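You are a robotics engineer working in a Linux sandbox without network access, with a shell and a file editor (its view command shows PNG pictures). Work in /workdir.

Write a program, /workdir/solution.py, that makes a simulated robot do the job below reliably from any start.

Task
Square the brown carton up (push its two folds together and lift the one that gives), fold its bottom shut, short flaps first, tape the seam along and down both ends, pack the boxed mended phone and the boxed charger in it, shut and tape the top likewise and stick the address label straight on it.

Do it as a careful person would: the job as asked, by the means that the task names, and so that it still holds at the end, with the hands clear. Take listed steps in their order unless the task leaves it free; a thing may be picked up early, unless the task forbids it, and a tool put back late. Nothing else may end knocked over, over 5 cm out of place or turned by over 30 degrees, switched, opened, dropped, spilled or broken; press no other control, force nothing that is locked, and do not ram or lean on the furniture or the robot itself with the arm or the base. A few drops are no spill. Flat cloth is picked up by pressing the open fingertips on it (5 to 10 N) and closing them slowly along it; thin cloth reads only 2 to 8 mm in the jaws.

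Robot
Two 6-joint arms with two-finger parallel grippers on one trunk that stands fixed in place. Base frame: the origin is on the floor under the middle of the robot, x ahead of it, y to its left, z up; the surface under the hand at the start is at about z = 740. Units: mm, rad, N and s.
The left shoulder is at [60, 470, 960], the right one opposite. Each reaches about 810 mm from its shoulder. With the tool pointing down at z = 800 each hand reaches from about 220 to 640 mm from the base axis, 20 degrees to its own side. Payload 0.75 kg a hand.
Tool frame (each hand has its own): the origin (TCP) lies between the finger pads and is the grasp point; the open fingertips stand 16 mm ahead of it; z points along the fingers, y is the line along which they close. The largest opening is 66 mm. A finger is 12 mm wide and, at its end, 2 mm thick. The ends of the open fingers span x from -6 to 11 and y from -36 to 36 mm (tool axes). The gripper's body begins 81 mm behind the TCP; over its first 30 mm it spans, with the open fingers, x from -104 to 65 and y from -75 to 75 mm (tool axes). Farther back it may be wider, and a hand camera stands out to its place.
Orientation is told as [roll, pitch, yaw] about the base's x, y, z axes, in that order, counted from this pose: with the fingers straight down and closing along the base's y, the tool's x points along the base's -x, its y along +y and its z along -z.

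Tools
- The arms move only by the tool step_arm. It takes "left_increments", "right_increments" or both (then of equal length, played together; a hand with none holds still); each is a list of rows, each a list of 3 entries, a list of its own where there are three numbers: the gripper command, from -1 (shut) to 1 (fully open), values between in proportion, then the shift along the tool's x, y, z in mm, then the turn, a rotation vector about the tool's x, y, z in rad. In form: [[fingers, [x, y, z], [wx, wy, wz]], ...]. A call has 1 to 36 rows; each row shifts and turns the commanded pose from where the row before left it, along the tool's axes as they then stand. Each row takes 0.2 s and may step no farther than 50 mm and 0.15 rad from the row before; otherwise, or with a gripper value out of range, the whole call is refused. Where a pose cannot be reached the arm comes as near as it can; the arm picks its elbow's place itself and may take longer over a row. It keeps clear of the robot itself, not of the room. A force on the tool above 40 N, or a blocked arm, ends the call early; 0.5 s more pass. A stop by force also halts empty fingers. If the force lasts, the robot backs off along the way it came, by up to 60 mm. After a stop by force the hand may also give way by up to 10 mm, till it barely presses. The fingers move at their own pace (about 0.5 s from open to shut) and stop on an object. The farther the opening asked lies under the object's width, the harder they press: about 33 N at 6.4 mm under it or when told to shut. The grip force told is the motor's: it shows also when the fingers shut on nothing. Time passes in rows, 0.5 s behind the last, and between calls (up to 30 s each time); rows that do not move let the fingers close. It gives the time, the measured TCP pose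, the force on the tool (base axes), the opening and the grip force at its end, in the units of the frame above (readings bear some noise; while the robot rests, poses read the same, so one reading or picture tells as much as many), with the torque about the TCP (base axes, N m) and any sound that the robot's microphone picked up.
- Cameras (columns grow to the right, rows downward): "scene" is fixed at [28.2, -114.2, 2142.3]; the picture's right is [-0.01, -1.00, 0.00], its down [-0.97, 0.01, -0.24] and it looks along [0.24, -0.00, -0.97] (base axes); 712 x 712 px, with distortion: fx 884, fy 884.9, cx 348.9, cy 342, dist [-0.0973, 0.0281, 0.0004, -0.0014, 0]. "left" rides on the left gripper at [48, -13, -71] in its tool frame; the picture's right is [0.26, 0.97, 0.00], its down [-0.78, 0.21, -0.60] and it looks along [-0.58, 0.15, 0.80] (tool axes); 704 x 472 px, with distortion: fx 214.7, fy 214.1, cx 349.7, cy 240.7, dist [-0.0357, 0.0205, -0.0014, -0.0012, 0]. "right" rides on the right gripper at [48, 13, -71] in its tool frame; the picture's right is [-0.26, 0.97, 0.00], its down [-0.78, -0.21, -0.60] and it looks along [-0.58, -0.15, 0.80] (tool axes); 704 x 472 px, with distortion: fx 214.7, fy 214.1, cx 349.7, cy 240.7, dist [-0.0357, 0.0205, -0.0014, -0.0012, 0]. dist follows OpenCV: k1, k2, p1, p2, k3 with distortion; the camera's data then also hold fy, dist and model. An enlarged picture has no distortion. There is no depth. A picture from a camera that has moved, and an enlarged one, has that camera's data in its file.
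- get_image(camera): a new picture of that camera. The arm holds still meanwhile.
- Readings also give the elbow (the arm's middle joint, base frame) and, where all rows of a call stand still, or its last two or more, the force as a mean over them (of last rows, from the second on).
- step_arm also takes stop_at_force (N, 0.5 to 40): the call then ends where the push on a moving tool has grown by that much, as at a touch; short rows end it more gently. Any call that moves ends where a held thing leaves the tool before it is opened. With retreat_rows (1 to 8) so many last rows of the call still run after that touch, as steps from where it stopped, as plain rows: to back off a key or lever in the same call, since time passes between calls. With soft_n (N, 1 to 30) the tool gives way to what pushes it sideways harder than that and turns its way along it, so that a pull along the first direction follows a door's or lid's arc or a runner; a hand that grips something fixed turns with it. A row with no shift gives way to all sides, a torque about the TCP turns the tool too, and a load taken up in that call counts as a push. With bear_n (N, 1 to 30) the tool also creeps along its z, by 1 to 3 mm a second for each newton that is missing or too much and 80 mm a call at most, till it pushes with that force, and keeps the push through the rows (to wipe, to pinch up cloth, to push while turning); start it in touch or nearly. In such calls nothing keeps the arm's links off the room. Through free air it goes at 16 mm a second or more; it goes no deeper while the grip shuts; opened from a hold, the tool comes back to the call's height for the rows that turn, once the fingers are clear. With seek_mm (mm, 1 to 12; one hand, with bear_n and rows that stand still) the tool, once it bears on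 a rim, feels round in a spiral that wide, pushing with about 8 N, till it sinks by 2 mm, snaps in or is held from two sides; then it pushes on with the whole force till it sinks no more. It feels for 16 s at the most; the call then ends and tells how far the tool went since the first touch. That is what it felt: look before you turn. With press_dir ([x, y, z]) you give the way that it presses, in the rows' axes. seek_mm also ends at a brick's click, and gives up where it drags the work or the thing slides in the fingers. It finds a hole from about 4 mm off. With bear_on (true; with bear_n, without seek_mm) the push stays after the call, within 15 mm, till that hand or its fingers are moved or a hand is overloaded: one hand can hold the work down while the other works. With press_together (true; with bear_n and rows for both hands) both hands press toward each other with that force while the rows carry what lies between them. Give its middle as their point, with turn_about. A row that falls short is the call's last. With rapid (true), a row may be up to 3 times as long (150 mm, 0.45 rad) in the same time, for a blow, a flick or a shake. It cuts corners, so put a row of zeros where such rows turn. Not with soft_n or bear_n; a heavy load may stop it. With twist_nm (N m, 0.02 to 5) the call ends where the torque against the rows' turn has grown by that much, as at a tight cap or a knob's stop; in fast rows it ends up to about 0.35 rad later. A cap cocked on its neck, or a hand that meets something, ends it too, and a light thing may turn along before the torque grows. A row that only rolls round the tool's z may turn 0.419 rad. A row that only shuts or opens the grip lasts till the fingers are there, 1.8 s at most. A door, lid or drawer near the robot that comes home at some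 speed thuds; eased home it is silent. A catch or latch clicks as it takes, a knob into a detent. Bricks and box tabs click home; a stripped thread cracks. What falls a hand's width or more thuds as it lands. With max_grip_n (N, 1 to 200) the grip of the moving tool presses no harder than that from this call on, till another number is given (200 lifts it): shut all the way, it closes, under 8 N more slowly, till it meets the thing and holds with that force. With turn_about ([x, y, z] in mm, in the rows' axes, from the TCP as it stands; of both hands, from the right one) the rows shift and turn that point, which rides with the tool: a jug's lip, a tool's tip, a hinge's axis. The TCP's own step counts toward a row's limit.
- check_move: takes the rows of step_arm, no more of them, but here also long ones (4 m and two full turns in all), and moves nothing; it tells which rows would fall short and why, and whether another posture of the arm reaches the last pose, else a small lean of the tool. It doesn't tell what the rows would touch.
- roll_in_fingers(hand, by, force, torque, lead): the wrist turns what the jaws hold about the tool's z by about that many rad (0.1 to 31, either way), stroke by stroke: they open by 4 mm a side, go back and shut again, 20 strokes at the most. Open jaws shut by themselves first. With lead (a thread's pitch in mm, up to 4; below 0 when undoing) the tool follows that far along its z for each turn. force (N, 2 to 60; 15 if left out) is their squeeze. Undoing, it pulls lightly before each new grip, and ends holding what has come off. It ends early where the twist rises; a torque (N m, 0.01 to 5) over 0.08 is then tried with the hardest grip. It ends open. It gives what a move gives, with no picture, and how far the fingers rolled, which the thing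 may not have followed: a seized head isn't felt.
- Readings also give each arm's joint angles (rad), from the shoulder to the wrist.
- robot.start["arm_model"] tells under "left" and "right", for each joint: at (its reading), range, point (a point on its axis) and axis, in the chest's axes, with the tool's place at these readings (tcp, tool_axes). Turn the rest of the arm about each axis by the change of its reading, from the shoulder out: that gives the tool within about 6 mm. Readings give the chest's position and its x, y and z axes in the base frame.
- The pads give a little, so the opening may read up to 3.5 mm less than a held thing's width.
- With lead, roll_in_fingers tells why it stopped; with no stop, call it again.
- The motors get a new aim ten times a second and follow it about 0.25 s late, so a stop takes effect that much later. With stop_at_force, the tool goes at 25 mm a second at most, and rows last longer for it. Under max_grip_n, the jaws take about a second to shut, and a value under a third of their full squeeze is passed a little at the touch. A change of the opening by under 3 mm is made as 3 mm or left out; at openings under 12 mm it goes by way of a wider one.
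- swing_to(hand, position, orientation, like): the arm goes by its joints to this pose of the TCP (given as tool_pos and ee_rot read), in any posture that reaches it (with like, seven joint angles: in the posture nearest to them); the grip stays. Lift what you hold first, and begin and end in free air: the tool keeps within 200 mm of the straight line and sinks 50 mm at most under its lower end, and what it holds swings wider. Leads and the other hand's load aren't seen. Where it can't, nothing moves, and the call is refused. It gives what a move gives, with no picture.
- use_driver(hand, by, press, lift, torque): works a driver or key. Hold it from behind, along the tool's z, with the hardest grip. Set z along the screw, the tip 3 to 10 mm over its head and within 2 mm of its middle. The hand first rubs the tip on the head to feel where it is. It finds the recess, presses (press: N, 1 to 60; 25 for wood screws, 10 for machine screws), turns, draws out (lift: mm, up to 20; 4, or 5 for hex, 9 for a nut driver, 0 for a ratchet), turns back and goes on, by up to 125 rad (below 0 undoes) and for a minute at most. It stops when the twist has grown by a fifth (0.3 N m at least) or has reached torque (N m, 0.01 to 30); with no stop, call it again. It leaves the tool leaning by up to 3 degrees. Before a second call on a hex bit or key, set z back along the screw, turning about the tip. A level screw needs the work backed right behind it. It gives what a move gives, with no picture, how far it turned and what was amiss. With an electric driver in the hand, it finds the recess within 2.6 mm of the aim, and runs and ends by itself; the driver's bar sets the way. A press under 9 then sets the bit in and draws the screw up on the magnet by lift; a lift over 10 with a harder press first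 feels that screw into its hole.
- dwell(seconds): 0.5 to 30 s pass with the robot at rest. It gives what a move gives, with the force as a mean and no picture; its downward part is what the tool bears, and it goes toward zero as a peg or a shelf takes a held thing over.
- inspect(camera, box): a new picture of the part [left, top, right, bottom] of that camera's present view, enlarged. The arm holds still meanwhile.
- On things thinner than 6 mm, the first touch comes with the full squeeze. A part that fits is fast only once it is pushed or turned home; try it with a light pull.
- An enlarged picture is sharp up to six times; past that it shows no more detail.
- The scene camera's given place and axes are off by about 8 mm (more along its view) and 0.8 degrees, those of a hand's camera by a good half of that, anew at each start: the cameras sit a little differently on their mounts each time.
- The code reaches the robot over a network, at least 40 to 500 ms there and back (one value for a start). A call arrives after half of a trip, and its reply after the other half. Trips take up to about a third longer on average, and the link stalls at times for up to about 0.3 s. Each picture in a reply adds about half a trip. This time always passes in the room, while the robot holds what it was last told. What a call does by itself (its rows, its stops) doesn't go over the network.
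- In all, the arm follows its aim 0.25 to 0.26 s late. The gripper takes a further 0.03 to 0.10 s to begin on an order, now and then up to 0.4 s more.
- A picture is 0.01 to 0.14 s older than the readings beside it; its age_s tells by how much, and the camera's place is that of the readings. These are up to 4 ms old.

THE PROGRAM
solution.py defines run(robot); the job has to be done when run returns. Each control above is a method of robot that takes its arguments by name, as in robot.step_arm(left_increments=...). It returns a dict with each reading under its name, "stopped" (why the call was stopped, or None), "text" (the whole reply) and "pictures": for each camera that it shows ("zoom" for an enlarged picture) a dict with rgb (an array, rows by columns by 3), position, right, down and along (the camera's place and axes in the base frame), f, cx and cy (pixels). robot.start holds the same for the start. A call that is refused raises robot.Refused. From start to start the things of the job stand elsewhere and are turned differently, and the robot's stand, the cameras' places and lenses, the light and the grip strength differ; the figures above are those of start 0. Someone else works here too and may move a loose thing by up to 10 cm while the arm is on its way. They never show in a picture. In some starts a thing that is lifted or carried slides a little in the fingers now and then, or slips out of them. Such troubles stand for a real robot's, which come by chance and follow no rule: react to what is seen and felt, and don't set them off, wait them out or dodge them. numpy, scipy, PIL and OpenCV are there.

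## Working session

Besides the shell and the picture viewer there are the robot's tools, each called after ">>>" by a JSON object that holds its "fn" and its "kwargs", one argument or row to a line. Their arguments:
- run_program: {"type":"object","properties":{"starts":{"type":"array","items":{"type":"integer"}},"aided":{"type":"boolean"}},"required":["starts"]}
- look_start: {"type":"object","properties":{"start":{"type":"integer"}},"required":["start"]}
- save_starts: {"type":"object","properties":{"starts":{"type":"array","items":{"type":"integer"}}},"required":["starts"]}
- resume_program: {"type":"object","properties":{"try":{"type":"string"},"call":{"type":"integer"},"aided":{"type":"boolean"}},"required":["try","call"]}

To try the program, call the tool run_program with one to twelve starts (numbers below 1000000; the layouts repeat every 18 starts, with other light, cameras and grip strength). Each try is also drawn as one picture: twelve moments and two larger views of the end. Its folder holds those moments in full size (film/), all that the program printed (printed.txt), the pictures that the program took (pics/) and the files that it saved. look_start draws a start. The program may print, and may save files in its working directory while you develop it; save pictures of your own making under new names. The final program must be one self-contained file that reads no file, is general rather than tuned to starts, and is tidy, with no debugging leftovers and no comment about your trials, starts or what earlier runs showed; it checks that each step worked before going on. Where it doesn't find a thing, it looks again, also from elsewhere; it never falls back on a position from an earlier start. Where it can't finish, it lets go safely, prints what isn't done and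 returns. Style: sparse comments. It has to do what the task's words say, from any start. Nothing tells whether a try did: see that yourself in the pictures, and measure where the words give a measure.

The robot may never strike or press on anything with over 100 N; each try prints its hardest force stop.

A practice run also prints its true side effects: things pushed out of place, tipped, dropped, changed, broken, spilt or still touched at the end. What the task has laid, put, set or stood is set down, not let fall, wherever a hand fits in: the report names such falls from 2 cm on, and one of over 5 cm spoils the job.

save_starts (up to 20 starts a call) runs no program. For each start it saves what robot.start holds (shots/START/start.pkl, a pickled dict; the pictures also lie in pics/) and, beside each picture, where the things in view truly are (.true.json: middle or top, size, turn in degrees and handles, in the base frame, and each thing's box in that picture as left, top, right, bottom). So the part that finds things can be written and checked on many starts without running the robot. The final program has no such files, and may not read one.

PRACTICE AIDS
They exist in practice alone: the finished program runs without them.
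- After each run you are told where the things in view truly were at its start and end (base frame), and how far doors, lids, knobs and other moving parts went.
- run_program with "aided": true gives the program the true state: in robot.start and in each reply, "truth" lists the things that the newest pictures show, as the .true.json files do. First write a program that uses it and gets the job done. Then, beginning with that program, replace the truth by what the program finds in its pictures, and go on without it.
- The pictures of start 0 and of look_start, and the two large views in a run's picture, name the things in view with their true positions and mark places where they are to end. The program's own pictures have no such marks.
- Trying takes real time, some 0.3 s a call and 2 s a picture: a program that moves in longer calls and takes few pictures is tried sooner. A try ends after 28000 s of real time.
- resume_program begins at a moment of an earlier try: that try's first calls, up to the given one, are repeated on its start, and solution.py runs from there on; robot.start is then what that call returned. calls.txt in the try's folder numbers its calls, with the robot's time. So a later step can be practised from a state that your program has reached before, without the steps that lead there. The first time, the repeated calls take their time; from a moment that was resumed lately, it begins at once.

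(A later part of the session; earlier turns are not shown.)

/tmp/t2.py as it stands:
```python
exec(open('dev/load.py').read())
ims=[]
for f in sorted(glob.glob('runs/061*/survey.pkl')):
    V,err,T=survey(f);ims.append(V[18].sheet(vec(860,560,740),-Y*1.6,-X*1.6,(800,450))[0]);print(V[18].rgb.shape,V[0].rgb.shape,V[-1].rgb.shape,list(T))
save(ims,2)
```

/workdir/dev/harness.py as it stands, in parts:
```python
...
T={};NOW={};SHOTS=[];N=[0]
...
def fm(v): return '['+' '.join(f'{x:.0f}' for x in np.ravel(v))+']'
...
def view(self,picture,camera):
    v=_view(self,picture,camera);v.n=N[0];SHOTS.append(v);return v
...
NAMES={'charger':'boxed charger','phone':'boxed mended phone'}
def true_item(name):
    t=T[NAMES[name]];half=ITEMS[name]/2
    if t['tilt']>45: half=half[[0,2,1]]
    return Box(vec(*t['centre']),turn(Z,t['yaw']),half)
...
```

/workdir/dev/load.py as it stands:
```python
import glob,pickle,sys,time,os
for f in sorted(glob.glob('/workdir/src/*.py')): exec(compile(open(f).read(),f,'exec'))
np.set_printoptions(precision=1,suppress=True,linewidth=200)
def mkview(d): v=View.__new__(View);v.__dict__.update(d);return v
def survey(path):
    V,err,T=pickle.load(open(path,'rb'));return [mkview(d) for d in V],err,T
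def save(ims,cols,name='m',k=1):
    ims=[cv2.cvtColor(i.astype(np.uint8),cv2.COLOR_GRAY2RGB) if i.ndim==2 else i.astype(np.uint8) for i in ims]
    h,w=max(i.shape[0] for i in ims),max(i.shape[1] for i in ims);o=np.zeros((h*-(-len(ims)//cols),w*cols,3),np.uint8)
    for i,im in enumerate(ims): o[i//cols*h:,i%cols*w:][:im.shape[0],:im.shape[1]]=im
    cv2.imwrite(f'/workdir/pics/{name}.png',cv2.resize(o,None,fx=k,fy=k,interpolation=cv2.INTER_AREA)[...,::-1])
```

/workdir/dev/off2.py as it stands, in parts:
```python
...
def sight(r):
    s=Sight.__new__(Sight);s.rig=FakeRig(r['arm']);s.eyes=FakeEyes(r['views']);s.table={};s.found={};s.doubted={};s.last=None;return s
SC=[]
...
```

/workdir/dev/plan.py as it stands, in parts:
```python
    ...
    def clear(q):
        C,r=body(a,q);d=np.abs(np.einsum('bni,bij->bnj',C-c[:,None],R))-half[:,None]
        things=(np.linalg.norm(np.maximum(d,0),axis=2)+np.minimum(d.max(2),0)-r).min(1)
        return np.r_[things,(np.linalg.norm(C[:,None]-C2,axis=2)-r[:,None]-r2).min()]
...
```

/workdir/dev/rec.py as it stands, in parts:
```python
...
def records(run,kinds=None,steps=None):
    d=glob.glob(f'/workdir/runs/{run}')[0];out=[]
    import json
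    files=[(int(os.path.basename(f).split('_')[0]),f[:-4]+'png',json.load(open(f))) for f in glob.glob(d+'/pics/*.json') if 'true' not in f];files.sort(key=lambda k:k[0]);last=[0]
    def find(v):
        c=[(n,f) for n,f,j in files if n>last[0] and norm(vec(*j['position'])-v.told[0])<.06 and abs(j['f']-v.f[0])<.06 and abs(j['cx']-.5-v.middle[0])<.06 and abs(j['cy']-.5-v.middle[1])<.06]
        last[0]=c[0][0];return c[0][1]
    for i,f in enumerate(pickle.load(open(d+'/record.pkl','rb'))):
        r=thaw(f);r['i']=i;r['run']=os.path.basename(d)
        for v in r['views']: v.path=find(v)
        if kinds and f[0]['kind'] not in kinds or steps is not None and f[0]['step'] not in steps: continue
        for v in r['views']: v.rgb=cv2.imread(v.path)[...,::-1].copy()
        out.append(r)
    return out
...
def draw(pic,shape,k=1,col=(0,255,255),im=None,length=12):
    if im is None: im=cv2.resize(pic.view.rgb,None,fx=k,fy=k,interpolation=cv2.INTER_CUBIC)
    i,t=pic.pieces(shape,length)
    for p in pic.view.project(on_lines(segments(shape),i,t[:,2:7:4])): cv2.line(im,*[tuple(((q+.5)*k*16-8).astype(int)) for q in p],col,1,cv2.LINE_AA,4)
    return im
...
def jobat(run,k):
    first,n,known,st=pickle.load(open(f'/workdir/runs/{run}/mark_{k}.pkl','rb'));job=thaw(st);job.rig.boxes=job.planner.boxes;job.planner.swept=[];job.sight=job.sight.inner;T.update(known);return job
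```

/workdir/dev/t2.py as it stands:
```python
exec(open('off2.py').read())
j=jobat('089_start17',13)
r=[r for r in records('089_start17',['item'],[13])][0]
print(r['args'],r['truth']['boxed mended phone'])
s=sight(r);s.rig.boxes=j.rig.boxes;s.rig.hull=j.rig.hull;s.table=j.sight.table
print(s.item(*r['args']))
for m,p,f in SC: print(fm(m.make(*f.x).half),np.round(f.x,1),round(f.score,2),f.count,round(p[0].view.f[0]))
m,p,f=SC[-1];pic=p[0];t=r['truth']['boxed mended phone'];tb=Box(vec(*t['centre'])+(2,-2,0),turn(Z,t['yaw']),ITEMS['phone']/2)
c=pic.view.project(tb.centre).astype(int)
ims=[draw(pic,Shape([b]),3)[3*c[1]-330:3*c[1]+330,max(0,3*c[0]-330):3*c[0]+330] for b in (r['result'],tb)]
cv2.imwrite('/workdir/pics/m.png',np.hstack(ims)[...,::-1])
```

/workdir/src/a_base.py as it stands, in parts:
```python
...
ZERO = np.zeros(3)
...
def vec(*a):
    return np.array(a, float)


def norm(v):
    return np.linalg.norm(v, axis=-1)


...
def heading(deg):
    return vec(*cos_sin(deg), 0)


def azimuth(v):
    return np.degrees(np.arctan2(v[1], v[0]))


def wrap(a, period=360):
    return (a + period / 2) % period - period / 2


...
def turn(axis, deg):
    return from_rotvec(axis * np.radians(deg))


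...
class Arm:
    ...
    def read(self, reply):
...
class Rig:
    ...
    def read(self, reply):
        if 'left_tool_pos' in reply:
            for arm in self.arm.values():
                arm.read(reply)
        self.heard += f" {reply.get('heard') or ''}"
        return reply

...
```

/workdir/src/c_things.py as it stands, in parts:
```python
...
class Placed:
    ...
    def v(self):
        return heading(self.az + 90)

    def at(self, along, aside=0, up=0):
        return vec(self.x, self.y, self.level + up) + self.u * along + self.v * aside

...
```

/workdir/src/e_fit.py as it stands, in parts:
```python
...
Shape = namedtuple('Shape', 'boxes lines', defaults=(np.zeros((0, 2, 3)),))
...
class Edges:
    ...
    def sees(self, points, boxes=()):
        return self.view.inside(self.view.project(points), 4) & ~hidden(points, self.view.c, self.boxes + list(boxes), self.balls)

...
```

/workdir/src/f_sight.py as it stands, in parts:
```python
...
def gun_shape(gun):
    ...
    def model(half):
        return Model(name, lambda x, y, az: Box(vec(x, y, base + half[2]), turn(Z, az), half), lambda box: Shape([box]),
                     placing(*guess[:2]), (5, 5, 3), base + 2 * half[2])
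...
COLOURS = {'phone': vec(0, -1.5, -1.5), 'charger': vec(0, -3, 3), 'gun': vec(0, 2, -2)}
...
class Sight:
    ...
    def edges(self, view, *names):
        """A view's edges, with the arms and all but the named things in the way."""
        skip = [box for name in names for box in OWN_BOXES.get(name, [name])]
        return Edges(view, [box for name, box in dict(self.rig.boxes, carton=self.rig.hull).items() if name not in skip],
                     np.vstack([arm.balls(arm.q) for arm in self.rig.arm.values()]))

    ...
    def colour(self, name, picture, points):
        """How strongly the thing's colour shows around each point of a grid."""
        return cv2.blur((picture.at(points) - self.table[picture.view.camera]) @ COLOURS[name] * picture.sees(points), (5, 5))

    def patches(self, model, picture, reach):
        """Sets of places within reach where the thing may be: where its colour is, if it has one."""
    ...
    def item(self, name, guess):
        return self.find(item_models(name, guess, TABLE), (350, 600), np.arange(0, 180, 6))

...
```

```bash
cd /workdir && cat src/a_base.py
```

```text
"""Erect, tape, pack and label the brown carton. Units: mm, N, degrees (joints: rad)."""
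from collections import namedtuple
from contextlib import suppress
from copy import copy
from itertools import product

import cv2
import numpy as np
from scipy.optimize import least_squares
from scipy.spatial.transform import Rotation


class Failed(Exception):
    """A step did not work."""


class Refused(Failed):
    """The robot did not begin a move."""


# ---------------------------------------------------------------- geometry

X, Y, Z = np.eye(3)
ZERO = np.zeros(3)
TABLE = 740.0
TIP = 16.0

Pose = namedtuple('Pose', 'p R grip push', defaults=(None, ZERO))
Box = namedtuple('Box', 'centre R half')


def vec(*a):
    return np.array(a, float)


def norm(v):
    return np.linalg.norm(v, axis=-1)


def unit(v):
    return v / norm(v)[..., None]


def cos_sin(deg):
    return np.cos(np.radians(deg)), np.sin(np.radians(deg))


def heading(deg):
    return vec(*cos_sin(deg), 0)


def azimuth(v):
    return np.degrees(np.arctan2(v[1], v[0]))


def wrap(a, period=360):
    return (a + period / 2) % period - period / 2


def across(v):
    return vec(-v[1], v[0], 0)


def from_rotvec(w):
    return cv2.Rodrigues(np.array(w, float))[0]


def rotvec(R):
    return Rotation.from_matrix(R).as_rotvec()


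def turn(axis, deg):
    return from_rotvec(axis * np.radians(deg))


def lean(towards, deg):
    c, s = cos_sin(deg)
    return towards * s - Z * c


def hand(along, closing, mount):
    """Tool axes from the fingers' direction, their closing line and the side of the mount."""
    z = unit(along)
    y = unit(closing - z * (closing @ z))
    x = vec(y[1] * z[2] - y[2] * z[1], y[2] * z[0] - y[0] * z[2], y[0] * z[1] - y[1] * z[0])
    sign = 1 if x @ mount < 0 else -1
    return np.array([x * sign, y * sign, z]).T


def tip(point, R, grip=None, push=ZERO):
    return Pose(point - R[:, 2] * TIP, R, grip, push)


def moved(pose, shift):
    return Pose(pose.p + shift, pose.R, pose.grip)


def flat_box(x, y, az, length, width, top):
    return Box(vec(x, y, (TABLE + top) / 2), turn(Z, az), vec(length, width, top - TABLE) / 2)


def gaps_to(boxes, balls):
    """Least distance of balls (..., n, 4) to each box."""
    out = []
    for box in boxes:
        d = np.abs((balls[..., :3] - box.centre) @ box.R) - box.half
        out.append((norm(np.maximum(d, 0)) + np.minimum(d.max(-1), 0) - balls[..., 3]).min(-1))
    return np.stack(out, -1)


# -------------------------------------------------------------- kinematics

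SIDES = ('left', 'right')
SHOULDER = {'left': vec(60, 470, 960), 'right': vec(60, -470, 960)}
JOINTS = [0, 1, 3, 4, 5, 6]
JOINT_SIGN = {'left': vec(-1, 1, 1, -1, 1, -1), 'right': np.ones(6)}
LOW = vec(-3.054, -1.815, 0.36, -3.054, -1.832, -3.054)
HIGH = vec(3.054, 1.221, 3.106, 3.054, 2.199, 3.054)
UPPER_ARM, FOREARM, HAND = vec(59.55, 0, 300), 300.0, 199.8
DOWN = np.diag([-1.0, 1, -1])


def spin(axis, angle):
    i, j = (axis + 1) % 3, (axis + 2) % 3
    R = np.zeros(np.shape(angle) + (3, 3))
    R[..., axis, axis] = 1
    R[..., i, i] = R[..., j, j] = np.cos(angle)
    R[..., j, i] = np.sin(angle)
    R[..., i, j] = -R[..., j, i]
    return R


def chain(side, q):
    """Tool place and axes, elbow, wrist and joint axes."""
    frames = [spin(2, q[..., 0])]
    for k, axis in enumerate((1, 1, 2, 1, 2), 1):
        frames.append(frames[-1] @ spin(axis, q[..., k]))
    elbow = SHOULDER[side] + frames[1] @ UPPER_ARM
    wrist = elbow + frames[2][..., 2] * FOREARM
    axes = [R[..., k] for R, k in zip(frames, (2, 1, 1, 2, 1, 2))]
    return wrist + axes[5] * HAND, frames[5], elbow, wrist, axes


def forward(side, q):
    return chain(side, q)[:2]


def inverse(side, p, R):
    """Joint angles for both wrist postures; out of reach, the elbow is stretched."""
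    w = p - R[..., 2] * HAND - SHOULDER[side]
    upper, offset = norm(UPPER_ARM), np.arctan2(UPPER_ARM[0], UPPER_ARM[2])
    bend = np.arccos(np.clip((norm(w) ** 2 - upper ** 2 - FOREARM ** 2) / (2 * upper * FOREARM), -1, 1))
    q0 = np.arctan2(w[..., 1], w[..., 0])
    q1 = (np.arctan2(norm(w[..., :2]), w[..., 2]) - offset
          - np.arctan2(FOREARM * np.sin(bend), upper + FOREARM * np.cos(bend)))
    M = np.swapaxes(spin(2, q0) @ spin(1, q1 + bend + offset), -1, -2) @ R
    q = np.stack([q0, q1, bend + offset, np.arctan2(M[..., 1, 2], M[..., 0, 2]),
                  np.arccos(np.clip(M[..., 2, 2], -1, 1)), np.arctan2(M[..., 2, 1], -M[..., 2, 0])], -1)
    return np.array([q, wrap(q * vec(1, 1, 1, 1, -1, 1) + vec(0, 0, 0, 1, 0, 1) * np.pi, 2 * np.pi)])


def nearest(postures, near):
    postures = near + wrap(postures - near, 2 * np.pi)
    return postures[np.abs(postures - near).sum(1).argmin()]


def joint_margin(q):
    return np.minimum(np.minimum(q - LOW, HIGH - q).min(-1), np.abs(q[..., 4]) + 0.1)


def joint_torques(side, q, weight=0.0, push=ZERO, point=ZERO):
    """Torques from the links' own weight, and from a load and a push at a point of the tool."""
    p, R, elbow, wrist, axes = chain(side, q)
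    axes = np.array(axes)
    pivots = np.array([SHOULDER[side]] * 2 + [elbow] + [wrist] * 3)

    def torque(place, force):
        return (np.cross(place - pivots, force) * axes).sum(1) / 1000

    links = ((7.85, (SHOULDER[side] + elbow) / 2, 2), (8.83, (elbow + wrist) / 2, 3), (8.83, wrist + R[:, 2] * 90, 6))
    own = sum(torque(place, -Z * n) * (np.arange(6) < carriers) for n, place, carriers in links)
    return own, torque(p + R @ point * 0.38, -Z * weight) + torque(p + R @ point, -push)


def sag(side, q, *load):
    """Where the soft joints come to rest off their aim, after falling and after rising."""
    own, extra = joint_torques(side, q, *load)
    return (vec(36, 154, 50, 60, 70, 50) + own * vec(0, 35, 28, 120, 65, 0) + extra * vec(40, 75, 50, 90, 100, 100)) / 1e4, \
        (-vec(34, 85, 133, 40, 50, 50) + own * vec(0, 15, 30, 110, 60, 0) + extra * vec(40, 20, 30, 120, 100, 100)) / 1e4


def hand_balls(gap):
    fingers = [(0, s * (gap / 2 + y), z, r) for s in (-1, 1)
               for y, z, r in ((1, 10, 7), (5, -5, 12), (9, -25, 19), (13, -50, 27))]
    rail = [(0, y, -88, 24) for y in (-58, -30, 0, 30, 58)]
    rest = [(42, 0, -84, 30), (-87, 0, -116, 38), (-45, 0, -120, 32)] + [(0, 0, z, 42) for z in (-125, -160, -200)]
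    return np.array(fingers + rail + rest, float)


class Arm:
    """One arm: its calibration, its readings and what it was last told."""

    def __init__(self, side):
        self.side = side
        self.offsets, self.shift = np.zeros(6), ZERO
        self.rising = np.full(6, 0.5)
        self.empty()

    def empty(self):
        self.weight, self.point, self.load = 0.0, Z * TIP, None

    def read(self, reply):
        def value(name):
            return np.array(reply[f'{self.side}_{name}'], float)

        self.told = value('tool_pos'), Rotation.from_euler('xyz', value('ee_rot')).as_matrix() @ DOWN
        self.q = nearest(inverse(self.side, *self.told), value('joint angles')[JOINTS] * JOINT_SIGN[self.side])
        self.p, self.R = self.forward(self.q)
        self.force, self.torque, self.gap = value('contact_force'), value('ft_torque'), float(value('finger_gap'))

    def forward(self, q):
        p, R = forward(self.side, q + self.offsets)
        return p + self.shift, R

    def inverse(self, pose, near):
        return nearest(inverse(self.side, pose.p - self.shift, pose.R) - self.offsets, near)

    def reach(self, pose, near):
        """Joint angles within their stops; where that needs it, the hand leans about its working point."""
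        def miss(q):
            p, R = self.forward(q)
            return np.r_[p - pose.p + (R - pose.R) @ self.point, 40 * rotvec(pose.R.T @ R)]

        q = self.inverse(pose, near)
        if (q < LOW).any() or (q > HIGH).any():
            q = least_squares(miss, np.clip(q, LOW + 0.1, HIGH - 0.1), bounds=(LOW, HIGH)).x
        if norm(miss(q)) > 9 or np.abs(q - near).max() > 0.5:
            raise Failed(f'the {self.side} arm cannot reach {pose.p.round()}')
        return q

    def along(self, way):
        """Joint angles along a way, for both wrist postures."""
        q = inverse(self.side, np.array([w.p for w in way]) - self.shift, np.array([w.R for w in way]))
        return np.unwrap(q - self.offsets, axis=1)

    def balls(self, q, grip=None, load=None):
        p, R, elbow, wrist, _ = chain(self.side, q + self.offsets)
        own = hand_balls(33 * ((self.aim.grip if grip is None else grip) + 1))
        if load is not None:
            own = np.vstack([hand_balls(45), load])
        t = np.linspace(0, 0.86, 7)[:, None]
        elbow, wrist = elbow[..., None, :], wrist[..., None, :]
        centres = np.concatenate([own[:, :3] @ np.swapaxes(R, -1, -2) + p[..., None, :], elbow + (wrist - elbow) * t,
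                                  elbow + (SHOULDER[self.side] - elbow) * t[1:5]], -2) + self.shift
        radii = np.r_[own[:, 3], [38] * 7, [45] * 4]
        return np.concatenate([centres, np.broadcast_to(radii[:, None], centres.shape[:-1] + (1,))], -1)

    def strain(self, q):
        """The torque on the shoulder, which gives way at about 12.5 N m."""
        p, R, elbow, wrist, axes = chain(self.side, q)
        places = zip((3.92, 8.34, 4.41, 8.83, self.weight), (SHOULDER[self.side], elbow, wrist, wrist + R[..., 2] * 90, p))
        return (np.cross(sum(n * (place - SHOULDER[self.side]) for n, place in places), -Z) * axes[1]).sum(-1) / 1000

    def lag(self):
        """How far the working point is from where it was sent."""
        return self.p + self.R @ self.point - self.aim.p - self.aim.R @ self.point


# ------------------------------------------------------------------ motion

PARK = {'left': vec(0.55, -0.8, 2.0, 0, 1.5, 0), 'right': vec(-0.55, -0.8, 2.0, 0, 1.5, 0)}
LEVER = vec(550, 500, 400, 150, 220, 110)
PLATFORM = Box(vec(-200, 0, 783), np.eye(3), vec(377, 700, 50))
TABLE_TOP = Box(vec(500, 0, TABLE - 100), np.eye(3), vec(900, 1500, 100))


class Rig:
    """Moves the arms, making up for the give in their joints and keeping them off known things."""

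    def __init__(self, robot):
        self.robot = robot
        self.arm = {side: Arm(side) for side in SIDES}
        self.boxes, self.hull = {'platform': PLATFORM}, TABLE_TOP
        self.heard = ''
        self.read(robot.start)
        for arm in self.arm.values():
            arm.command, arm.aim, arm.q_aim = arm.told, Pose(arm.p, arm.R, 1.0), arm.q

    def read(self, reply):
        if 'left_tool_pos' in reply:
            for arm in self.arm.values():
                arm.read(reply)
        self.heard += f" {reply.get('heard') or ''}"
        return reply

    def call(self, name, **arguments):
        try:
            return self.read(getattr(self.robot, name)(**arguments))
        except self.robot.Refused as refusal:
            raise Refused(f'{name} was refused: {refusal}')

    def hears(self, sound):
        """Whether the sound was heard since the last time of asking."""
        heard, self.heard = self.heard, ''
        return sound in heard

    def dwell(self, seconds):
        self.call('dwell', seconds=seconds)

    def fingers(self, side, grip, force=200):
        arm = self.arm[side]
        arm.aim = arm.aim._replace(grip=grip)
        self.call('step_arm', max_grip_n=force, **{side + '_increments': [[grip, [0, 0, 0], [0, 0, 0]]]})
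        return arm.gap

    def swing(self, side, q):
        arm = self.arm[side]
        p, R = forward(side, q)
        like = np.zeros(7)
        like[JOINTS] = q * JOINT_SIGN[side]
        reply = self.call('swing_to', hand=side, position=p.tolist(), like=like.tolist(),
                          orientation=Rotation.from_matrix(R @ DOWN).as_euler('xyz').tolist())
        arm.rising = np.clip(0.5 + (q - arm.q_aim) / 0.002, 0, 1)
        arm.command, arm.aim, arm.q_aim = (p, R), Pose(*arm.forward(q), arm.aim.grip), q
        self.check(reply, [side])

    def check(self, reply, sides):
        if reply['stopped']:
            for side, arm in self.arm.items():
                if side in sides or arm.aim.push.any():
                    arm.command, arm.aim, arm.q_aim = None, Pose(arm.p, arm.R, arm.aim.grip), arm.q
            raise Failed(reply['stopped'])

    def rows(self, side, path):
        """For each pose of a path: the row to send, and the arm's state after it."""
        arm = self.arm[side]
        q, rising, (p, R) = arm.q_aim, arm.rising, arm.command
        out = []
        for pose in path:
            before, q = q, arm.reach(pose, q)
            rising = np.clip(rising + (q - before) / 0.002, 0, 1)
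            after_fall, after_rise = sag(side, q, arm.weight, pose.push, arm.point)
            p_next, R_next = forward(side, q - after_fall - (after_rise - after_fall) * rising)
            shift, twist = R.T @ (p_next - p), rotvec(R.T @ R_next)
            shift, twist = shift * 49.9 / max(49.9, norm(shift)), twist * 0.1499 / max(0.1499, norm(twist))
            p, R = p + R @ shift, R @ from_rotvec(twist)
            out.append(([float(pose.grip), shift.tolist(), twist.tolist()], ((p, R), pose, q, rising)))
        return out

    def play(self, paths, **options):
        for side in paths:
            if self.arm[side].command is None:
                self.swing(side, self.arm[side].q)
        rows = {side: self.rows(side, path) for side, path in paths.items()}
        size = 4 if any(self.arm[side].weight > 3 for side in paths) else 36
        for i in range(0, min(map(len, rows.values())), size):
            parts = {side: rows[side][i:i + size] for side in rows}
            reply = self.call('step_arm', **{side + '_increments': [row for row, _ in part]
                                             for side, part in parts.items()}, **options)
            self.check(reply, paths)
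            for side, part in parts.items():
                arm = self.arm[side]
                arm.command, arm.aim, arm.q_aim, arm.rising = part[-1][1]

    def follow(self, ways, step=30, twist=0.11, **options):
        """Straight moves through each hand's poses; the hands keep in time with each other."""
        paths = {side: [self.arm[side].aim] for side in ways}
        joints = {side: self.arm[side].q_aim for side in ways}
        for goals in zip(*ways.values()):
            legs = {side: (paths[side][-1], goal) for side, goal in zip(ways, goals)}
            count = max(max(norm(b.p - a.p) / step, norm(rotvec(a.R.T @ b.R)) / twist, norm(b.push - a.push) / 4, 1)
                        for a, b in legs.values())
            for _ in range(4):
                parts = {side: between(a, b, int(np.ceil(count))) for side, (a, b) in legs.items()}
                angles = {side: [joints[side]] for side in ways}
                for side, part in parts.items():
                    for pose in part:
                        angles[side].append(self.arm[side].inverse(pose, angles[side][-1]))
                jump = max(np.abs(np.diff(q, axis=0)).max() for q in angles.values())
                if jump < 0.2:
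                    break
                count = np.ceil(count) * min(jump / 0.17, 2)
            for side in ways:
                paths[side] += parts[side]
                joints[side] = angles[side][-1]
        self.play({side: path[1:] for side, path in paths.items()}, **options)

    def go(self, side, *way, **options):
        self.follow({side: way}, **options)

    def both(self, *pairs, **options):
        self.follow(dict(zip(SIDES, zip(*pairs))), **options)

    def glide(self, goals):
        """Moves in a straight line of the joint angles."""
        for count in range(2, 200):
            t = np.linspace(0, 1, count + 1)[:, None]
            lines = {side: self.arm[side].q_aim * (1 - t) + q * t for side, q in goals.items()}
            poses = {side: self.arm[side].forward(q) for side, q in lines.items()}
            if (all(np.abs(q[1] - q[0]).max() < 0.14 for q in lines.values()) and
                    all(norm(np.diff(p, axis=0)).max() < 38 and norm(rotvec(R[1:] @ R[:-1].transpose(0, 2, 1))).max() < 0.12
                        for p, R in poses.values())):
                break
        self.play({side: [Pose(p, R, self.arm[side].aim.grip) for p, R in zip(*poses[side])][1:] for side in goals})

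    def clearance(self, side):
        arm, other = self.arm[side], self.arm[SIDES[side == 'left']]
        obstacle = other.balls(other.q_aim, load=other.load)
        boxes = [TABLE_TOP, self.hull, *self.boxes.values()]

        def gaps(q):
            balls = arm.balls(q, load=arm.load)
            apart = norm(balls[..., None, :3] - obstacle[:, :3]) - balls[..., None, 3] - obstacle[:, 3]
            return np.concatenate([gaps_to(boxes, balls), np.stack([apart.min((-1, -2)), 100 * (12 - arm.strain(q))], -1)], -1)
        return gaps

    def route(self, side, goal, margin):
        """Joint angles to pass on a free way to the goal, if there is one."""
        arm, gaps = self.arm[side], self.clearance(side)
        start = arm.q_aim
        ends = [(q, gaps(q) - 3) for q in (start, goal)]

        def free(a, b):
            stops = [a] + wrist_flip(a, b) + [b]
            q = np.vstack([np.linspace(i, j, int(norm((j - i) * LEVER) / 14) + 2) for i, j in zip(stops, stops[1:])])
            need = np.min([gap + margin / 200 * norm((q - end) * LEVER)[:, None] for end, gap in ends], 0)
            need = np.minimum(need, margin)
            return all((gaps(q[k::4]) >= need[k::4]).all() for k in range(min(4, len(q))))

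        def shortened(way):
            k = next(k for k in range(len(way) - 1, 0, -1) if k == 1 or free(way[0], way[k]))
            return [way[k]] + (shortened(way[k:]) if k < len(way) - 1 else [])

        for rise in (0, 40, 90, 140):
            poses = between(*[Pose(*arm.forward(q)) for q in (start, goal)], 4)
            way = [arm.inverse(moved(pose, Z * rise), start + (goal - start) * t)
                   for pose, t in zip([Pose(*arm.forward(start))] + poses, np.linspace(0, 1, 5))]
            way = [start] + way * (rise > 0) + [goal]
            if (not rise or joint_margin(np.array(way[1:-1])).min() > 0.05) and all(map(free, way, way[1:])):
                return shortened(way)
        random = np.random.default_rng(0)
        trees, found = ([[start]], [[goal]]), []
        for i in range(900):
            k = i % 2
            branch = trees[k][random.integers(len(trees[k]))]
            if random.random() < 0.5:
                p, R = arm.forward(branch[-1])
                p = p + random.normal(0, 50, 3) + Z * random.uniform(0, 130) - R[:, 2] * random.uniform(0, 90)
                q = arm.inverse(Pose(p, R), branch[-1])
            else:
                q = branch[-1] + ((goal, start)[k] - branch[-1]) * random.random() + random.normal(0, 130, 6) / LEVER
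            if joint_margin(q) < 0.05 or abs(q[4]) < 0.3 or not free(branch[-1], q):
                continue
            trees[k].append(branch + [q])
            other = min(trees[1 - k], key=lambda b: norm((b[-1] - q) * LEVER))
            if free(q, other[-1]):
                found.append((branch + [q] + other[::-1])[::1 - 2 * k])
            if len(found) > 2 or found and i > 200:
                break
        return found and shortened(min(found, key=lambda w: norm(np.diff(w, axis=0) * LEVER).sum()))

    def travel(self, side, goal):
        arm = self.arm[side]
        if arm.command is not None and np.abs(goal - arm.q_aim).max() < 1e-3:
            return
        way = self.route(side, goal, 30) or self.route(side, goal, 15) or self.route(side, goal, 4)
        if not way:
            raise Failed(f'no free way for the {side} arm')
        for q in way:
            flip = wrist_flip(arm.q_aim, q)
            if flip:
                self.glide({side: flip[0]})
                self.swing(side, flip[1])
            self.glide({side: q})
        with suppress(Refused):  # brings the robot's own aim back in line with ours
            self.swing(side, goal)

    def enter(self, side, way):
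        """Goes to a way's first pose, in a posture from which all of the way is in reach."""
        arm = self.arm[side]
        q = max(arm.along(way), key=lambda q: min(joint_margin(q).min(), 0.25) - 0.01 * np.abs(q[0] - arm.q_aim).sum())
        q = list(map(arm.reach, way, q))
        if way[0].grip is not None and way[0].grip != arm.aim.grip and arm.load is None:
            self.fingers(side, way[0].grip)
        self.travel(side, q[0])

    def enter_both(self, pairs):
        for side, way in zip(SIDES, zip(*pairs)):
            self.enter(side, way)

    def park(self, *sides):
        for side in sides or SIDES:
            self.travel(side, PARK[side])


def wrist_flip(a, b):
    """Rows cannot take the wrist through its stretched pose: the ends of a swing through it, if the way needs one."""
    if a[4] * b[4] >= 0:
        return []
    q = a + (b - a) * a[4] / (a[4] - b[4])
    return [q + vec(0, 0, 0, 0, 0.25, 0) * np.sign(end[4]) for end in (a, b)]


def between(a, b, count):
    twist = rotvec(a.R.T @ b.R)
    return [Pose(a.p + (b.p - a.p) * t, a.R @ from_rotvec(twist * t), a.grip if b.grip is None else b.grip,
                 a.push + (b.push - a.push) * t) for t in np.arange(1, count + 1) / count]
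```

```bash
cd /workdir && python3 - <<'EOF'
import sys;sys.path.insert(0,'dev');from sub import sub
sub('''may be: where its colour is, if it has one."""''','''may be: around the peaks of its colour, if it has one."""''')
sub('''        colour = self.colour(model.name, picture, points)
        mask = cv2.dilate((colour > max(1, 0.65 * colour.max())).astype(np.uint8), np.ones((7, 7)))
        _, labels, stats, _ = cv2.connectedComponentsWithStats(mask)
        return [points[labels == k] for k in 1 + np.argsort(-stats[1:, 4])[:6]]
''','''        colour, patches = self.colour(model.name, picture, points), []
        while colour.max() > 1 and len(patches) < 7:
            mask = cv2.dilate((colour > max(1, 0.65 * colour.max())).astype(np.uint8), np.ones((7, 7)))
            labels = cv2.connectedComponents(mask)[1]
            patch = labels == labels.flat[colour.argmax()]
            patches.append(points[patch])
            colour[patch] = 0
        return patches
''')
EOF
cd dev; python3 t2.py | sort -k7,7 | tail -0; python3 t2.py | awk '{print}' | grep -v '\[5[0-9][0-9]\.' | tail -40
```

```text
('phone', Box(centre=array([269.6, 212. , 765. ]), R=array([[ 1.,  0.,  0.],
       [-0.,  1.,  0.],
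       [ 0.,  0.,  1.]]), half=array([70. , 22.5, 25. ]))) {'name': 'boxed mended phone', 'centre': [271.0, 178.0, 765.0], 'size': [140.0, 45.0, 50.0], 'yaw': -8.0, 'tilt': 0, 'foot_top_z': [740.0, 790.0]}
Box(centre=array([274.8, 176.8, 765. ]), R=array([[-1. , -0.2,  0. ],
       [ 0.2, -1. ,  0. ],
       [ 0. ,  0. ,  1. ]]), half=array([70. , 22.5, 25. ]))
[70 22 25] [266.1 212.7  -0.2] 0.24 55 1527
[70 22 25] [273.9 193.3  -0.5] 0.44 42 571
[70 22 25] [274.9 176.6 170.9] 0.68 31 571
[70 22 25] [272.8 187.3   0.4] 0.53 33 571
[70 22 25] [273.4 171.9 165.3] 0.49 30 571
[70 22 25] [255.6 179.3 170.7] 0.59 30 571
[70 22 25] [449.6 586.   89.5] 0.21 12 571
[70 22 25] [439.2 568.4  84.2] 0.28 12 571
[70 22 25] [410.  586.7  89.8] 0.22 16 571
[70 22 25] [438.  568.6  65.6] 0.22 12 571
[70 25 22] [273.7 192.8   0.2] 0.52 36 571
[70 25 22] [275.  177.5 168.5] 0.6 31 571
[70 25 22] [275.8 187.3  -0.7] 0.62 33 571
[70 25 22] [254.5 181.5 167.8] 0.47 27 571
[70 25 22] [259.1 187.4  -0.7] 0.56 32 571
[70 25 22] [434.3 575.8  70.4] 0.22 12 571
[70 25 22] [449.6 586.1  89.5] 0.26 13 571
[70 25 22] [419.5 586.7  85.2] 0.25 12 571
[70 25 22] [414.3 581.2  71.9] 0.16 12 571
[70 22 25] [274.8 176.8 170.9] 0.67 39 1509
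[70 25 22] [272.2 188.1  -0.5] 0.42 41 1509
[70 25 22] [275.1 176.6 170.4] 0.52 39 1509
```

```bash
cd /workdir/dev && cat > t4.py <<'EOF'
exec(open('off2.py').read())
import sys
rng=np.random.default_rng(int(sys.argv[1]));bad=0;n=0
for d in sorted(glob.glob('/workdir/runs/08[1-9]*'))[int(sys.argv[1])%2::2]:
    run=os.path.basename(d)
    if not os.path.exists(d+'/record.pkl'): continue
    try: recs=records(run,['item'])
    except Exception as e: print(run,'skip',repr(e));continue
    for r in recs:
        name=r['args'][0]
        if r['result'] is None or NAMES[name] not in r['truth'] or not os.path.exists(f"{d}/mark_{r['step']}.pkl"): continue
        j=jobat(run,r['step']);T.update(r['truth']);t=true_item(name)
        if norm(t.centre-r['result'].centre)>12: continue
        for k in range(3):
            s=sight(r);s.rig.boxes=j.rig.boxes;s.rig.hull=j.rig.hull;s.table=j.sight.table
            g=r['result'];g=g._replace(centre=g.centre+heading(rng.uniform(0,360))*rng.uniform(8,35),R=turn(Z,rng.normal(0,8))@g.R)
            try: b=s.item(name,g)
            except Failed as e: print(run,r['step'],name,'FAILED');bad+=1;continue
            e=[*(b.centre-r['result'].centre),wrap(azimuth(b.R[:,0])-azimuth(t.R[:,0]),180)];n+=1
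            if norm(e[:3])>3 or abs(e[3])>3 or norm(b.half-t.half)>1: bad+=1;print(run,r['step'],name,fm(e),round(s.found[name][1],2),'zooms',s.eyes.n)
print(n,'bad',bad)
EOF
(timeout 550 python3 t4.py 0 > /tmp/a0.txt 2>&1 & timeout 550 python3 t4.py 1 > /tmp/a1.txt 2>&1; wait); cat /tmp/a0.txt /tmp/a1.txt
```

```text
bash: 14650 Killed                     timeout 550 python3 t4.py 1 > /tmp/a1.txt 2>&1
bash: 14649 Killed                     timeout 550 python3 t4.py 0 > /tmp/a0.txt 2>&1
```

```bash
cd /workdir/dev && sed -i 's/        for k in range(3):/        for k in range(3):\n            SC.clear();del SCORE[1:]/' t4.py && (timeout 560 python3 -u t4.py 0 > /tmp/a0.txt 2>&1 & timeout 560 python3 -u t4.py 1 > /tmp/a1.txt 2>&1; wait); cat /tmp/a0.txt /tmp/a1.txt
```

```text
081_start16 1 phone [-9 -32 0 0] 0.57 zooms 1
087_start0 13 phone [-105 127 0 -90] 0.59 zooms 2
087_start0 13 phone [-107 118 -2 90] 0.6 zooms 2
087_start17 13 phone [-30 0 0 -1] 0.55 zooms 1
087_start8 1 phone [2 4 -2 -0] 0.45 zooms 2
087_start8 1 phone [2 4 -2 -0] 0.46 zooms 2
087_start8 1 phone [2 4 -2 -0] 0.45 zooms 2
089_start17 13 phone [9 -11 2 -1] 0.64 zooms 2
089_start17 13 phone [9 -11 2 -1] 0.66 zooms 2
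089_start17 13 phone [9 -11 2 -1] 0.66 zooms 2
089_start17 13 phone [11 -10 2 -1] 0.67 zooms 2
089_start17 13 phone [11 -10 2 -1] 0.68 zooms 2
089_start17 13 phone [11 -10 2 -1] 0.66 zooms 2
222 bad 13
081_start13 12 phone [-13 61 0 0] 0.65 zooms 2
081_start13 12 phone [-19 61 0 0] 0.62 zooms 2
081_start7 1 phone [-1 3 -2 1] 0.53 zooms 2
081_start7 1 phone [-1 3 -2 1] 0.53 zooms 2
081_start7 1 phone [-32 -18 0 1] 0.46 zooms 2
084_start16 1 phone [5 20 0 0] 0.58 zooms 1
087_start6 1 phone [-4 9 0 0] 0.56 zooms 1
189 bad 7
```

```bash
cd /workdir/dev && cat > t5.py <<'EOF'
exec(open('off2.py').read())
ims=[]
for run,step in (('087_start0',13),('081_start13',12),('081_start7',1),('087_start8',1)):
    r=[r for r in records(run,['item'],[step]) if r['args'][0]=='phone'][0]
    j=jobat(run,step);T.update(r['truth']);t=true_item('phone')
    s=sight(r);s.rig.boxes=j.rig.boxes;s.rig.hull=j.rig.hull;s.table=j.sight.table
    g=r['result'];g=g._replace(centre=g.centre+vec(-15,25,0))
    SC.clear();b=s.item('phone',g)
    print(run,fm(t.centre),fm(r['result'].centre),fm(b.centre),[(fm(f.x),round(f.score,2),f.count,round(p[0].view.f[0])) for m,p,f in SC[-3:]],[round(v.f[0]) for v in r['views']])
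    pic=s.near;im=draw(pic,Shape([b]));im=draw(pic,Shape([r['result']]),col=(0,255,0),im=im);ims.append(im)
cv2.imwrite('/workdir/pics/m.png',np.vstack([np.hstack(ims[:2]),np.hstack(ims[2:])])[...,::-1])
EOF
python3 t5.py
```

```text
087_start0 [276 212 765] [284 212 765] [284 212 765] [('[284 212 -0]', np.float64(0.57), 56, 2051), ('[284 212 180]', np.float64(0.59), 56, 2051), ('[179 370 90]', np.float64(0.56), 17, 2051)] [2014]
081_start13 [273 330 765] [269 331 765] [243 392 765] [('[243 392 0]', np.float64(0.63), 40, 2053), ('[269 331 181]', np.float64(0.57), 53, 2053), ('[269 331 1]', np.float64(0.57), 53, 2053)] [1998]
081_start7 [337 72 765] [337 74 765] [337 74 765] [('[337 74 257]', np.float64(0.7), 59, 1958), ('[337 74 257]', np.float64(0.7), 59, 1958), ('[337 74 77]', np.float64(0.7), 59, 1958)] [1938]
087_start8 [374 82 765] [369 80 765] [370 80 765] [('[369 80 16]', np.float64(0.55), 60, 1444), ('[370 80 196]', np.float64(0.55), 60, 1444), ('[369 83 196]', np.float64(0.53), 60, 1444)] [1403]
```

View /workdir/pics/m.png

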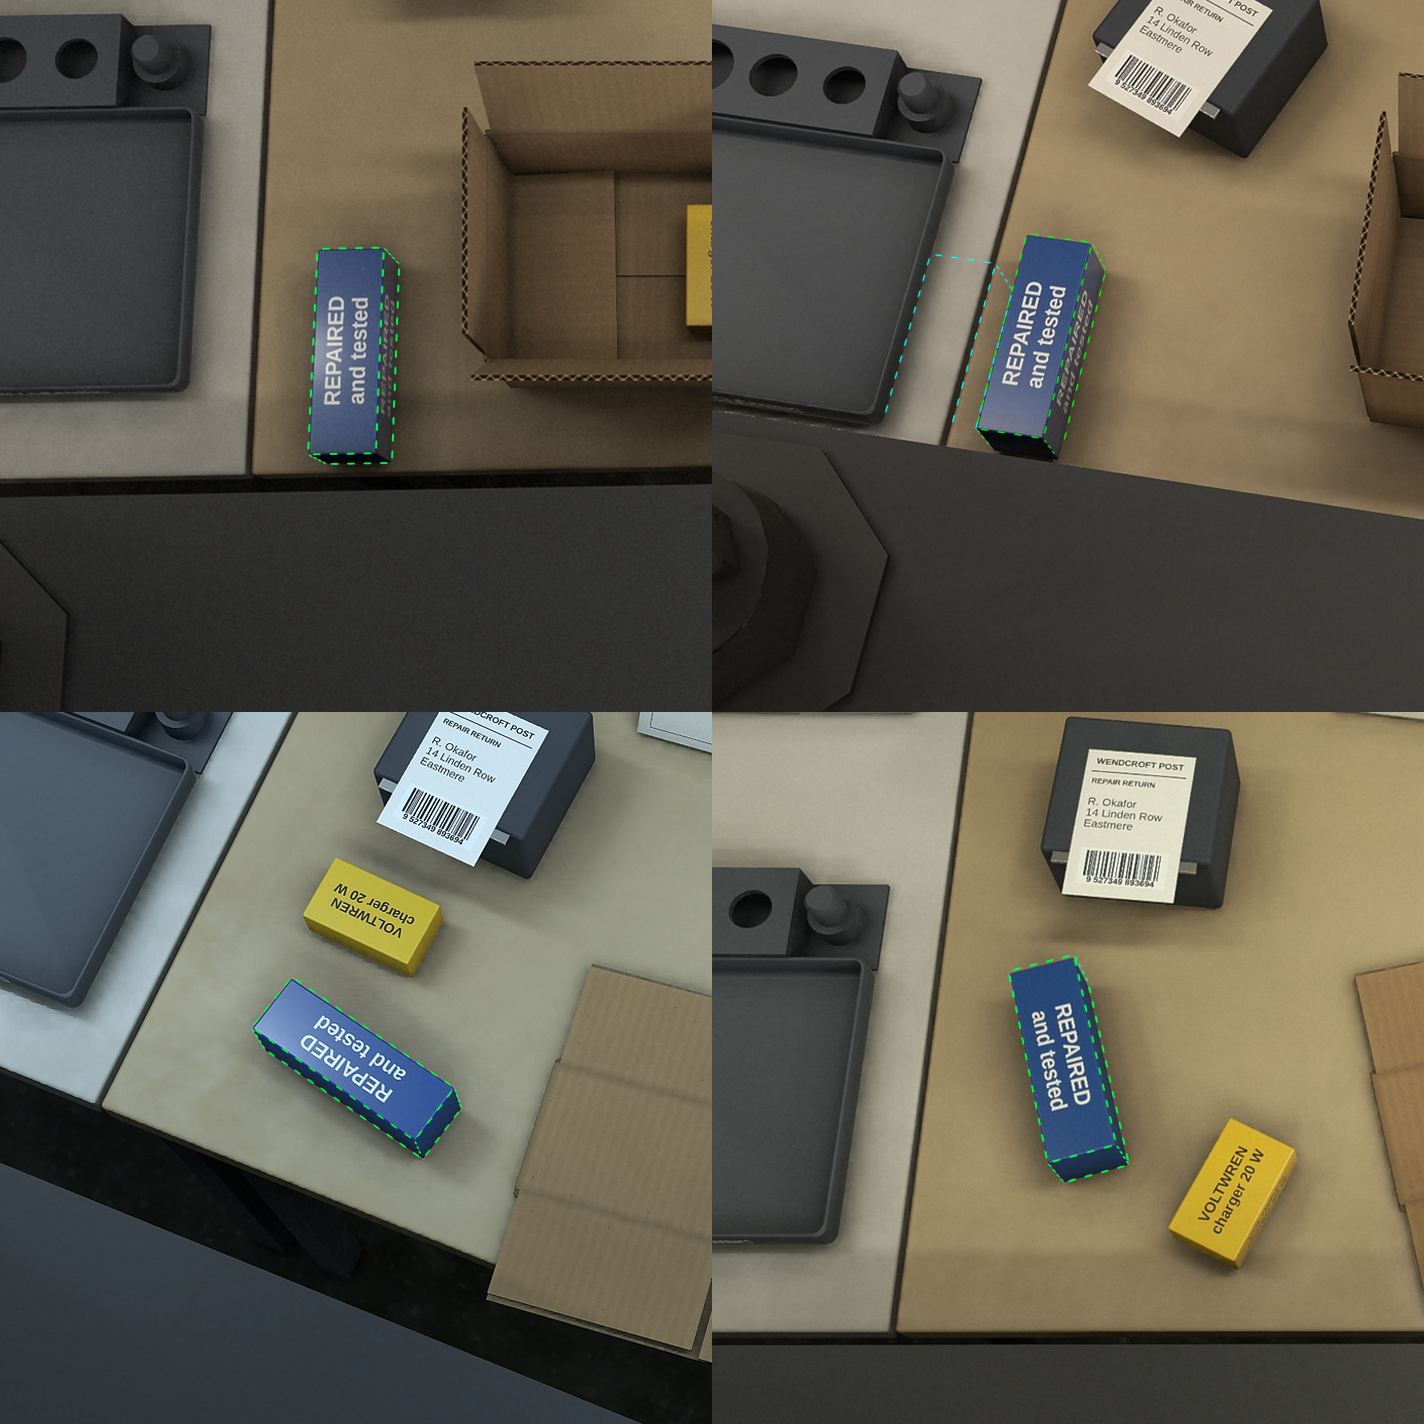

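```bash
cd /workdir/dev && cat > t6.py <<'EOF'
exec(open('off2.py').read())
def tint(s,name,pic,box):
    points=box.centre+np.array(list(product(np.linspace(-.9,.9,12),(-.6,0,.6),(-.6,0,.6))))*box.half@box.R.T
    points=points[pic.sees(points)]
    return ((pic.at(points)-s.table['scene'])@COLOURS[name]).mean() if len(points) else 0
out={}
for d in sorted(glob.glob('/workdir/runs/08[1-9]*')):
    run=os.path.basename(d)
    if not os.path.exists(d+'/record.pkl'): continue
    for r in records(run,['item','gun']):
        if r['result'] is None or not os.path.exists(f"{d}/mark_{r['step']}.pkl"): continue
        j=jobat(run,r['step']);name=r['args'][0] if r['kind']=='item' else 'gun'
        s=sight(r);s.rig.boxes=j.rig.boxes;s.rig.hull=j.rig.hull;s.table=j.sight.table
        v=[v for v in r['views'] if v.camera=='scene'][-1]
        box=r['result'] if name!='gun' else gun_shape(r['result']).boxes[0]
        out.setdefault(name,[]).append(round(float(tint(s,name,s.edges(v,name),box)),1))
for k,v in out.items(): print(k,sorted(v))
EOF
python3 t6.py
```

```text
phone [1.1, 1.1, 1.1, 1.3, 1.3, 1.4, 1.4, 1.5, 1.5, 1.5, 1.5, 1.5, 1.7, 1.7, 1.7, 1.8, 1.8, 1.8, 1.8, 1.8, 1.8, 1.8, 1.8, 1.8, 1.9, 1.9, 1.9, 1.9, 1.9, 1.9, 2.0, 2.0, 2.0, 2.0, 2.0, 2.0, 2.0, 2.0, 2.0, 2.0, 2.1, 2.1, 2.1, 2.1, 2.1, 2.1, 2.1, 2.1, 2.2, 2.2, 2.2, 2.2, 2.2, 2.2, 2.2, 2.3, 2.3, 2.3, 2.3, 2.3, 2.4, 2.4, 2.4, 2.4, 2.4, 2.4, 2.4, 2.4, 2.4, 2.5, 2.5, 2.6, 2.6, 2.7]
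charger [0.7, 0.9, 1.0, 1.1, 1.2, 1.2, 1.3, 1.4, 1.4, 1.5, 1.5, 1.5, 1.5, 1.5, 1.6, 1.6, 1.6, 1.6, 1.6, 1.7, 1.7, 1.8, 1.8, 1.8, 1.8, 1.8, 1.8, 1.8, 1.8, 1.8, 1.8, 1.8, 1.9, 2.0, 2.0, 2.0, 2.0, 2.1, 2.2, 2.2, 2.2, 2.3, 2.3, 2.3, 2.4, 2.4, 2.4, 2.5, 2.5, 2.5, 2.6, 2.7, 2.7, 2.7, 2.7, 2.7, 2.7, 2.8, 2.8, 2.9, 2.9, 2.9, 3.0, 3.0, 3.0, 3.0]
gun [-0.0, -0.0, 2.3, 2.3, 2.3, 2.3, 2.3, 2.3, 2.3, 2.4, 2.4, 2.4, 2.4, 2.4, 2.4, 2.5, 2.5, 2.5, 2.6, 2.6, 2.6, 2.6, 2.6, 2.6, 2.6, 2.6, 2.6, 2.6, 2.6, 2.6, 2.7, 2.7, 2.7, 2.7, 2.7, 2.7, 2.7, 2.7, 2.7, 2.7, 2.7, 2.7, 2.7, 2.7, 2.7, 2.7, 2.7, 2.8, 2.8, 2.8, 2.8, 2.8, 2.8, 2.8, 2.8, 2.9, 3.1, 3.2]
```

```bash
cd /workdir/dev && cat > t6.py <<'EOF'
exec(open('off2.py').read())
def tint(s,pic,box):
    points=box.centre+np.array(list(product(np.linspace(-.9,.9,12),(-.6,0,.6),(-.6,0,.6))))*box.half@box.R.T
    points=points[pic.sees(points)]
    return np.median(pic.at(points)-s.table['scene'],0) if len(points) else ZERO
for d in sorted(glob.glob('/workdir/runs/08[1-9]*')):
    run=os.path.basename(d)
    if not os.path.exists(d+'/record.pkl'): continue
    line={}
    for r in records(run,['item']):
        if r['result'] is None or not os.path.exists(f"{d}/mark_{r['step']}.pkl"): continue
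        j=jobat(run,r['step']);name=r['args'][0]
        s=sight(r);s.rig.boxes=j.rig.boxes;s.rig.hull=j.rig.hull;s.table=j.sight.table
        v=[v for v in r['views'] if v.camera=='scene'][-1]
        line.setdefault(name,[]).append(fm(100*tint(s,s.edges(v,name),r['result'])[1:]));line['table']=[fm(100*s.table['scene'])]
    print(run[4:],' '.join(k[0]+':'+''.join(v[::max(1,len(v)-1)]) for k,v in line.items()))
EOF
python3 t6.py
```

```text
start1 p:[-110 -92][-80 -74] t:[515 33 31] c:[-4 92][8 49]
start13 p:[-73 -74][-66 -68] t:[487 46 41] c:[-6 93][-6 75]
start14 p:[-59 -66][-72 -73] t:[497 26 28] c:[9 71][7 68]
start15 p:[-80 -74][-82 -76] t:[520 24 29] c:[6 63][7 49]
start16 p:[-83 -81][-83 -81] t:[503 46 45] c:[-10 39][-7 64]
start7 p:[-65 -67][-45 -49] t:[495 13 27] c:[-5 70][-6 51]
start12 p:[-59 -64][-93 -79] t:[519 29 34] c:[-3 98][10 63]
start14 p:[-59 -66][-69 -71] t:[497 26 28] c:[9 71][7 68]
start15 p:[-80 -74][-72 -72] t:[506 25 30] c:[6 63][2 24]
start16 p:[-82 -81][-70 -71] t:[513 33 35] c:[-10 39][6 64]
start2 p:[-86 -82][-80 -75] t:[503 22 30] c:[-4 94][7 102]
start4 p:[-47 -55][-47 -55] t:[515 38 37] c:[6 73][2 33]
start4 
start4 
start0 p:[-88 -81][-67 -69] t:[482 39 37] c:[-5 95][-4 91]
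start10 p:[-49 -59][-36 -45] t:[510 21 28] c:[9 69][11 77]
start17 p:[-57 -57][-53 -58] t:[480 36 35] c:[-6 73][-5 81]
start3 p:[-56 -63][-43 -51] t:[511 37 32] c:[5 55][8 52]
start5 p:[-74 -74][-61 -66] t:[506 23 29] c:[-4 78][11 96]
start6 p:[-71 -73][-62 -65] t:[483 43 39]
start8 p:[-99 -84][-95 -81] t:[492 24 36] c:[9 96][1 30]
start10 
start17 c:[-5 83] t:[513 18 24] p:[-28 -37][-29 -38]
```

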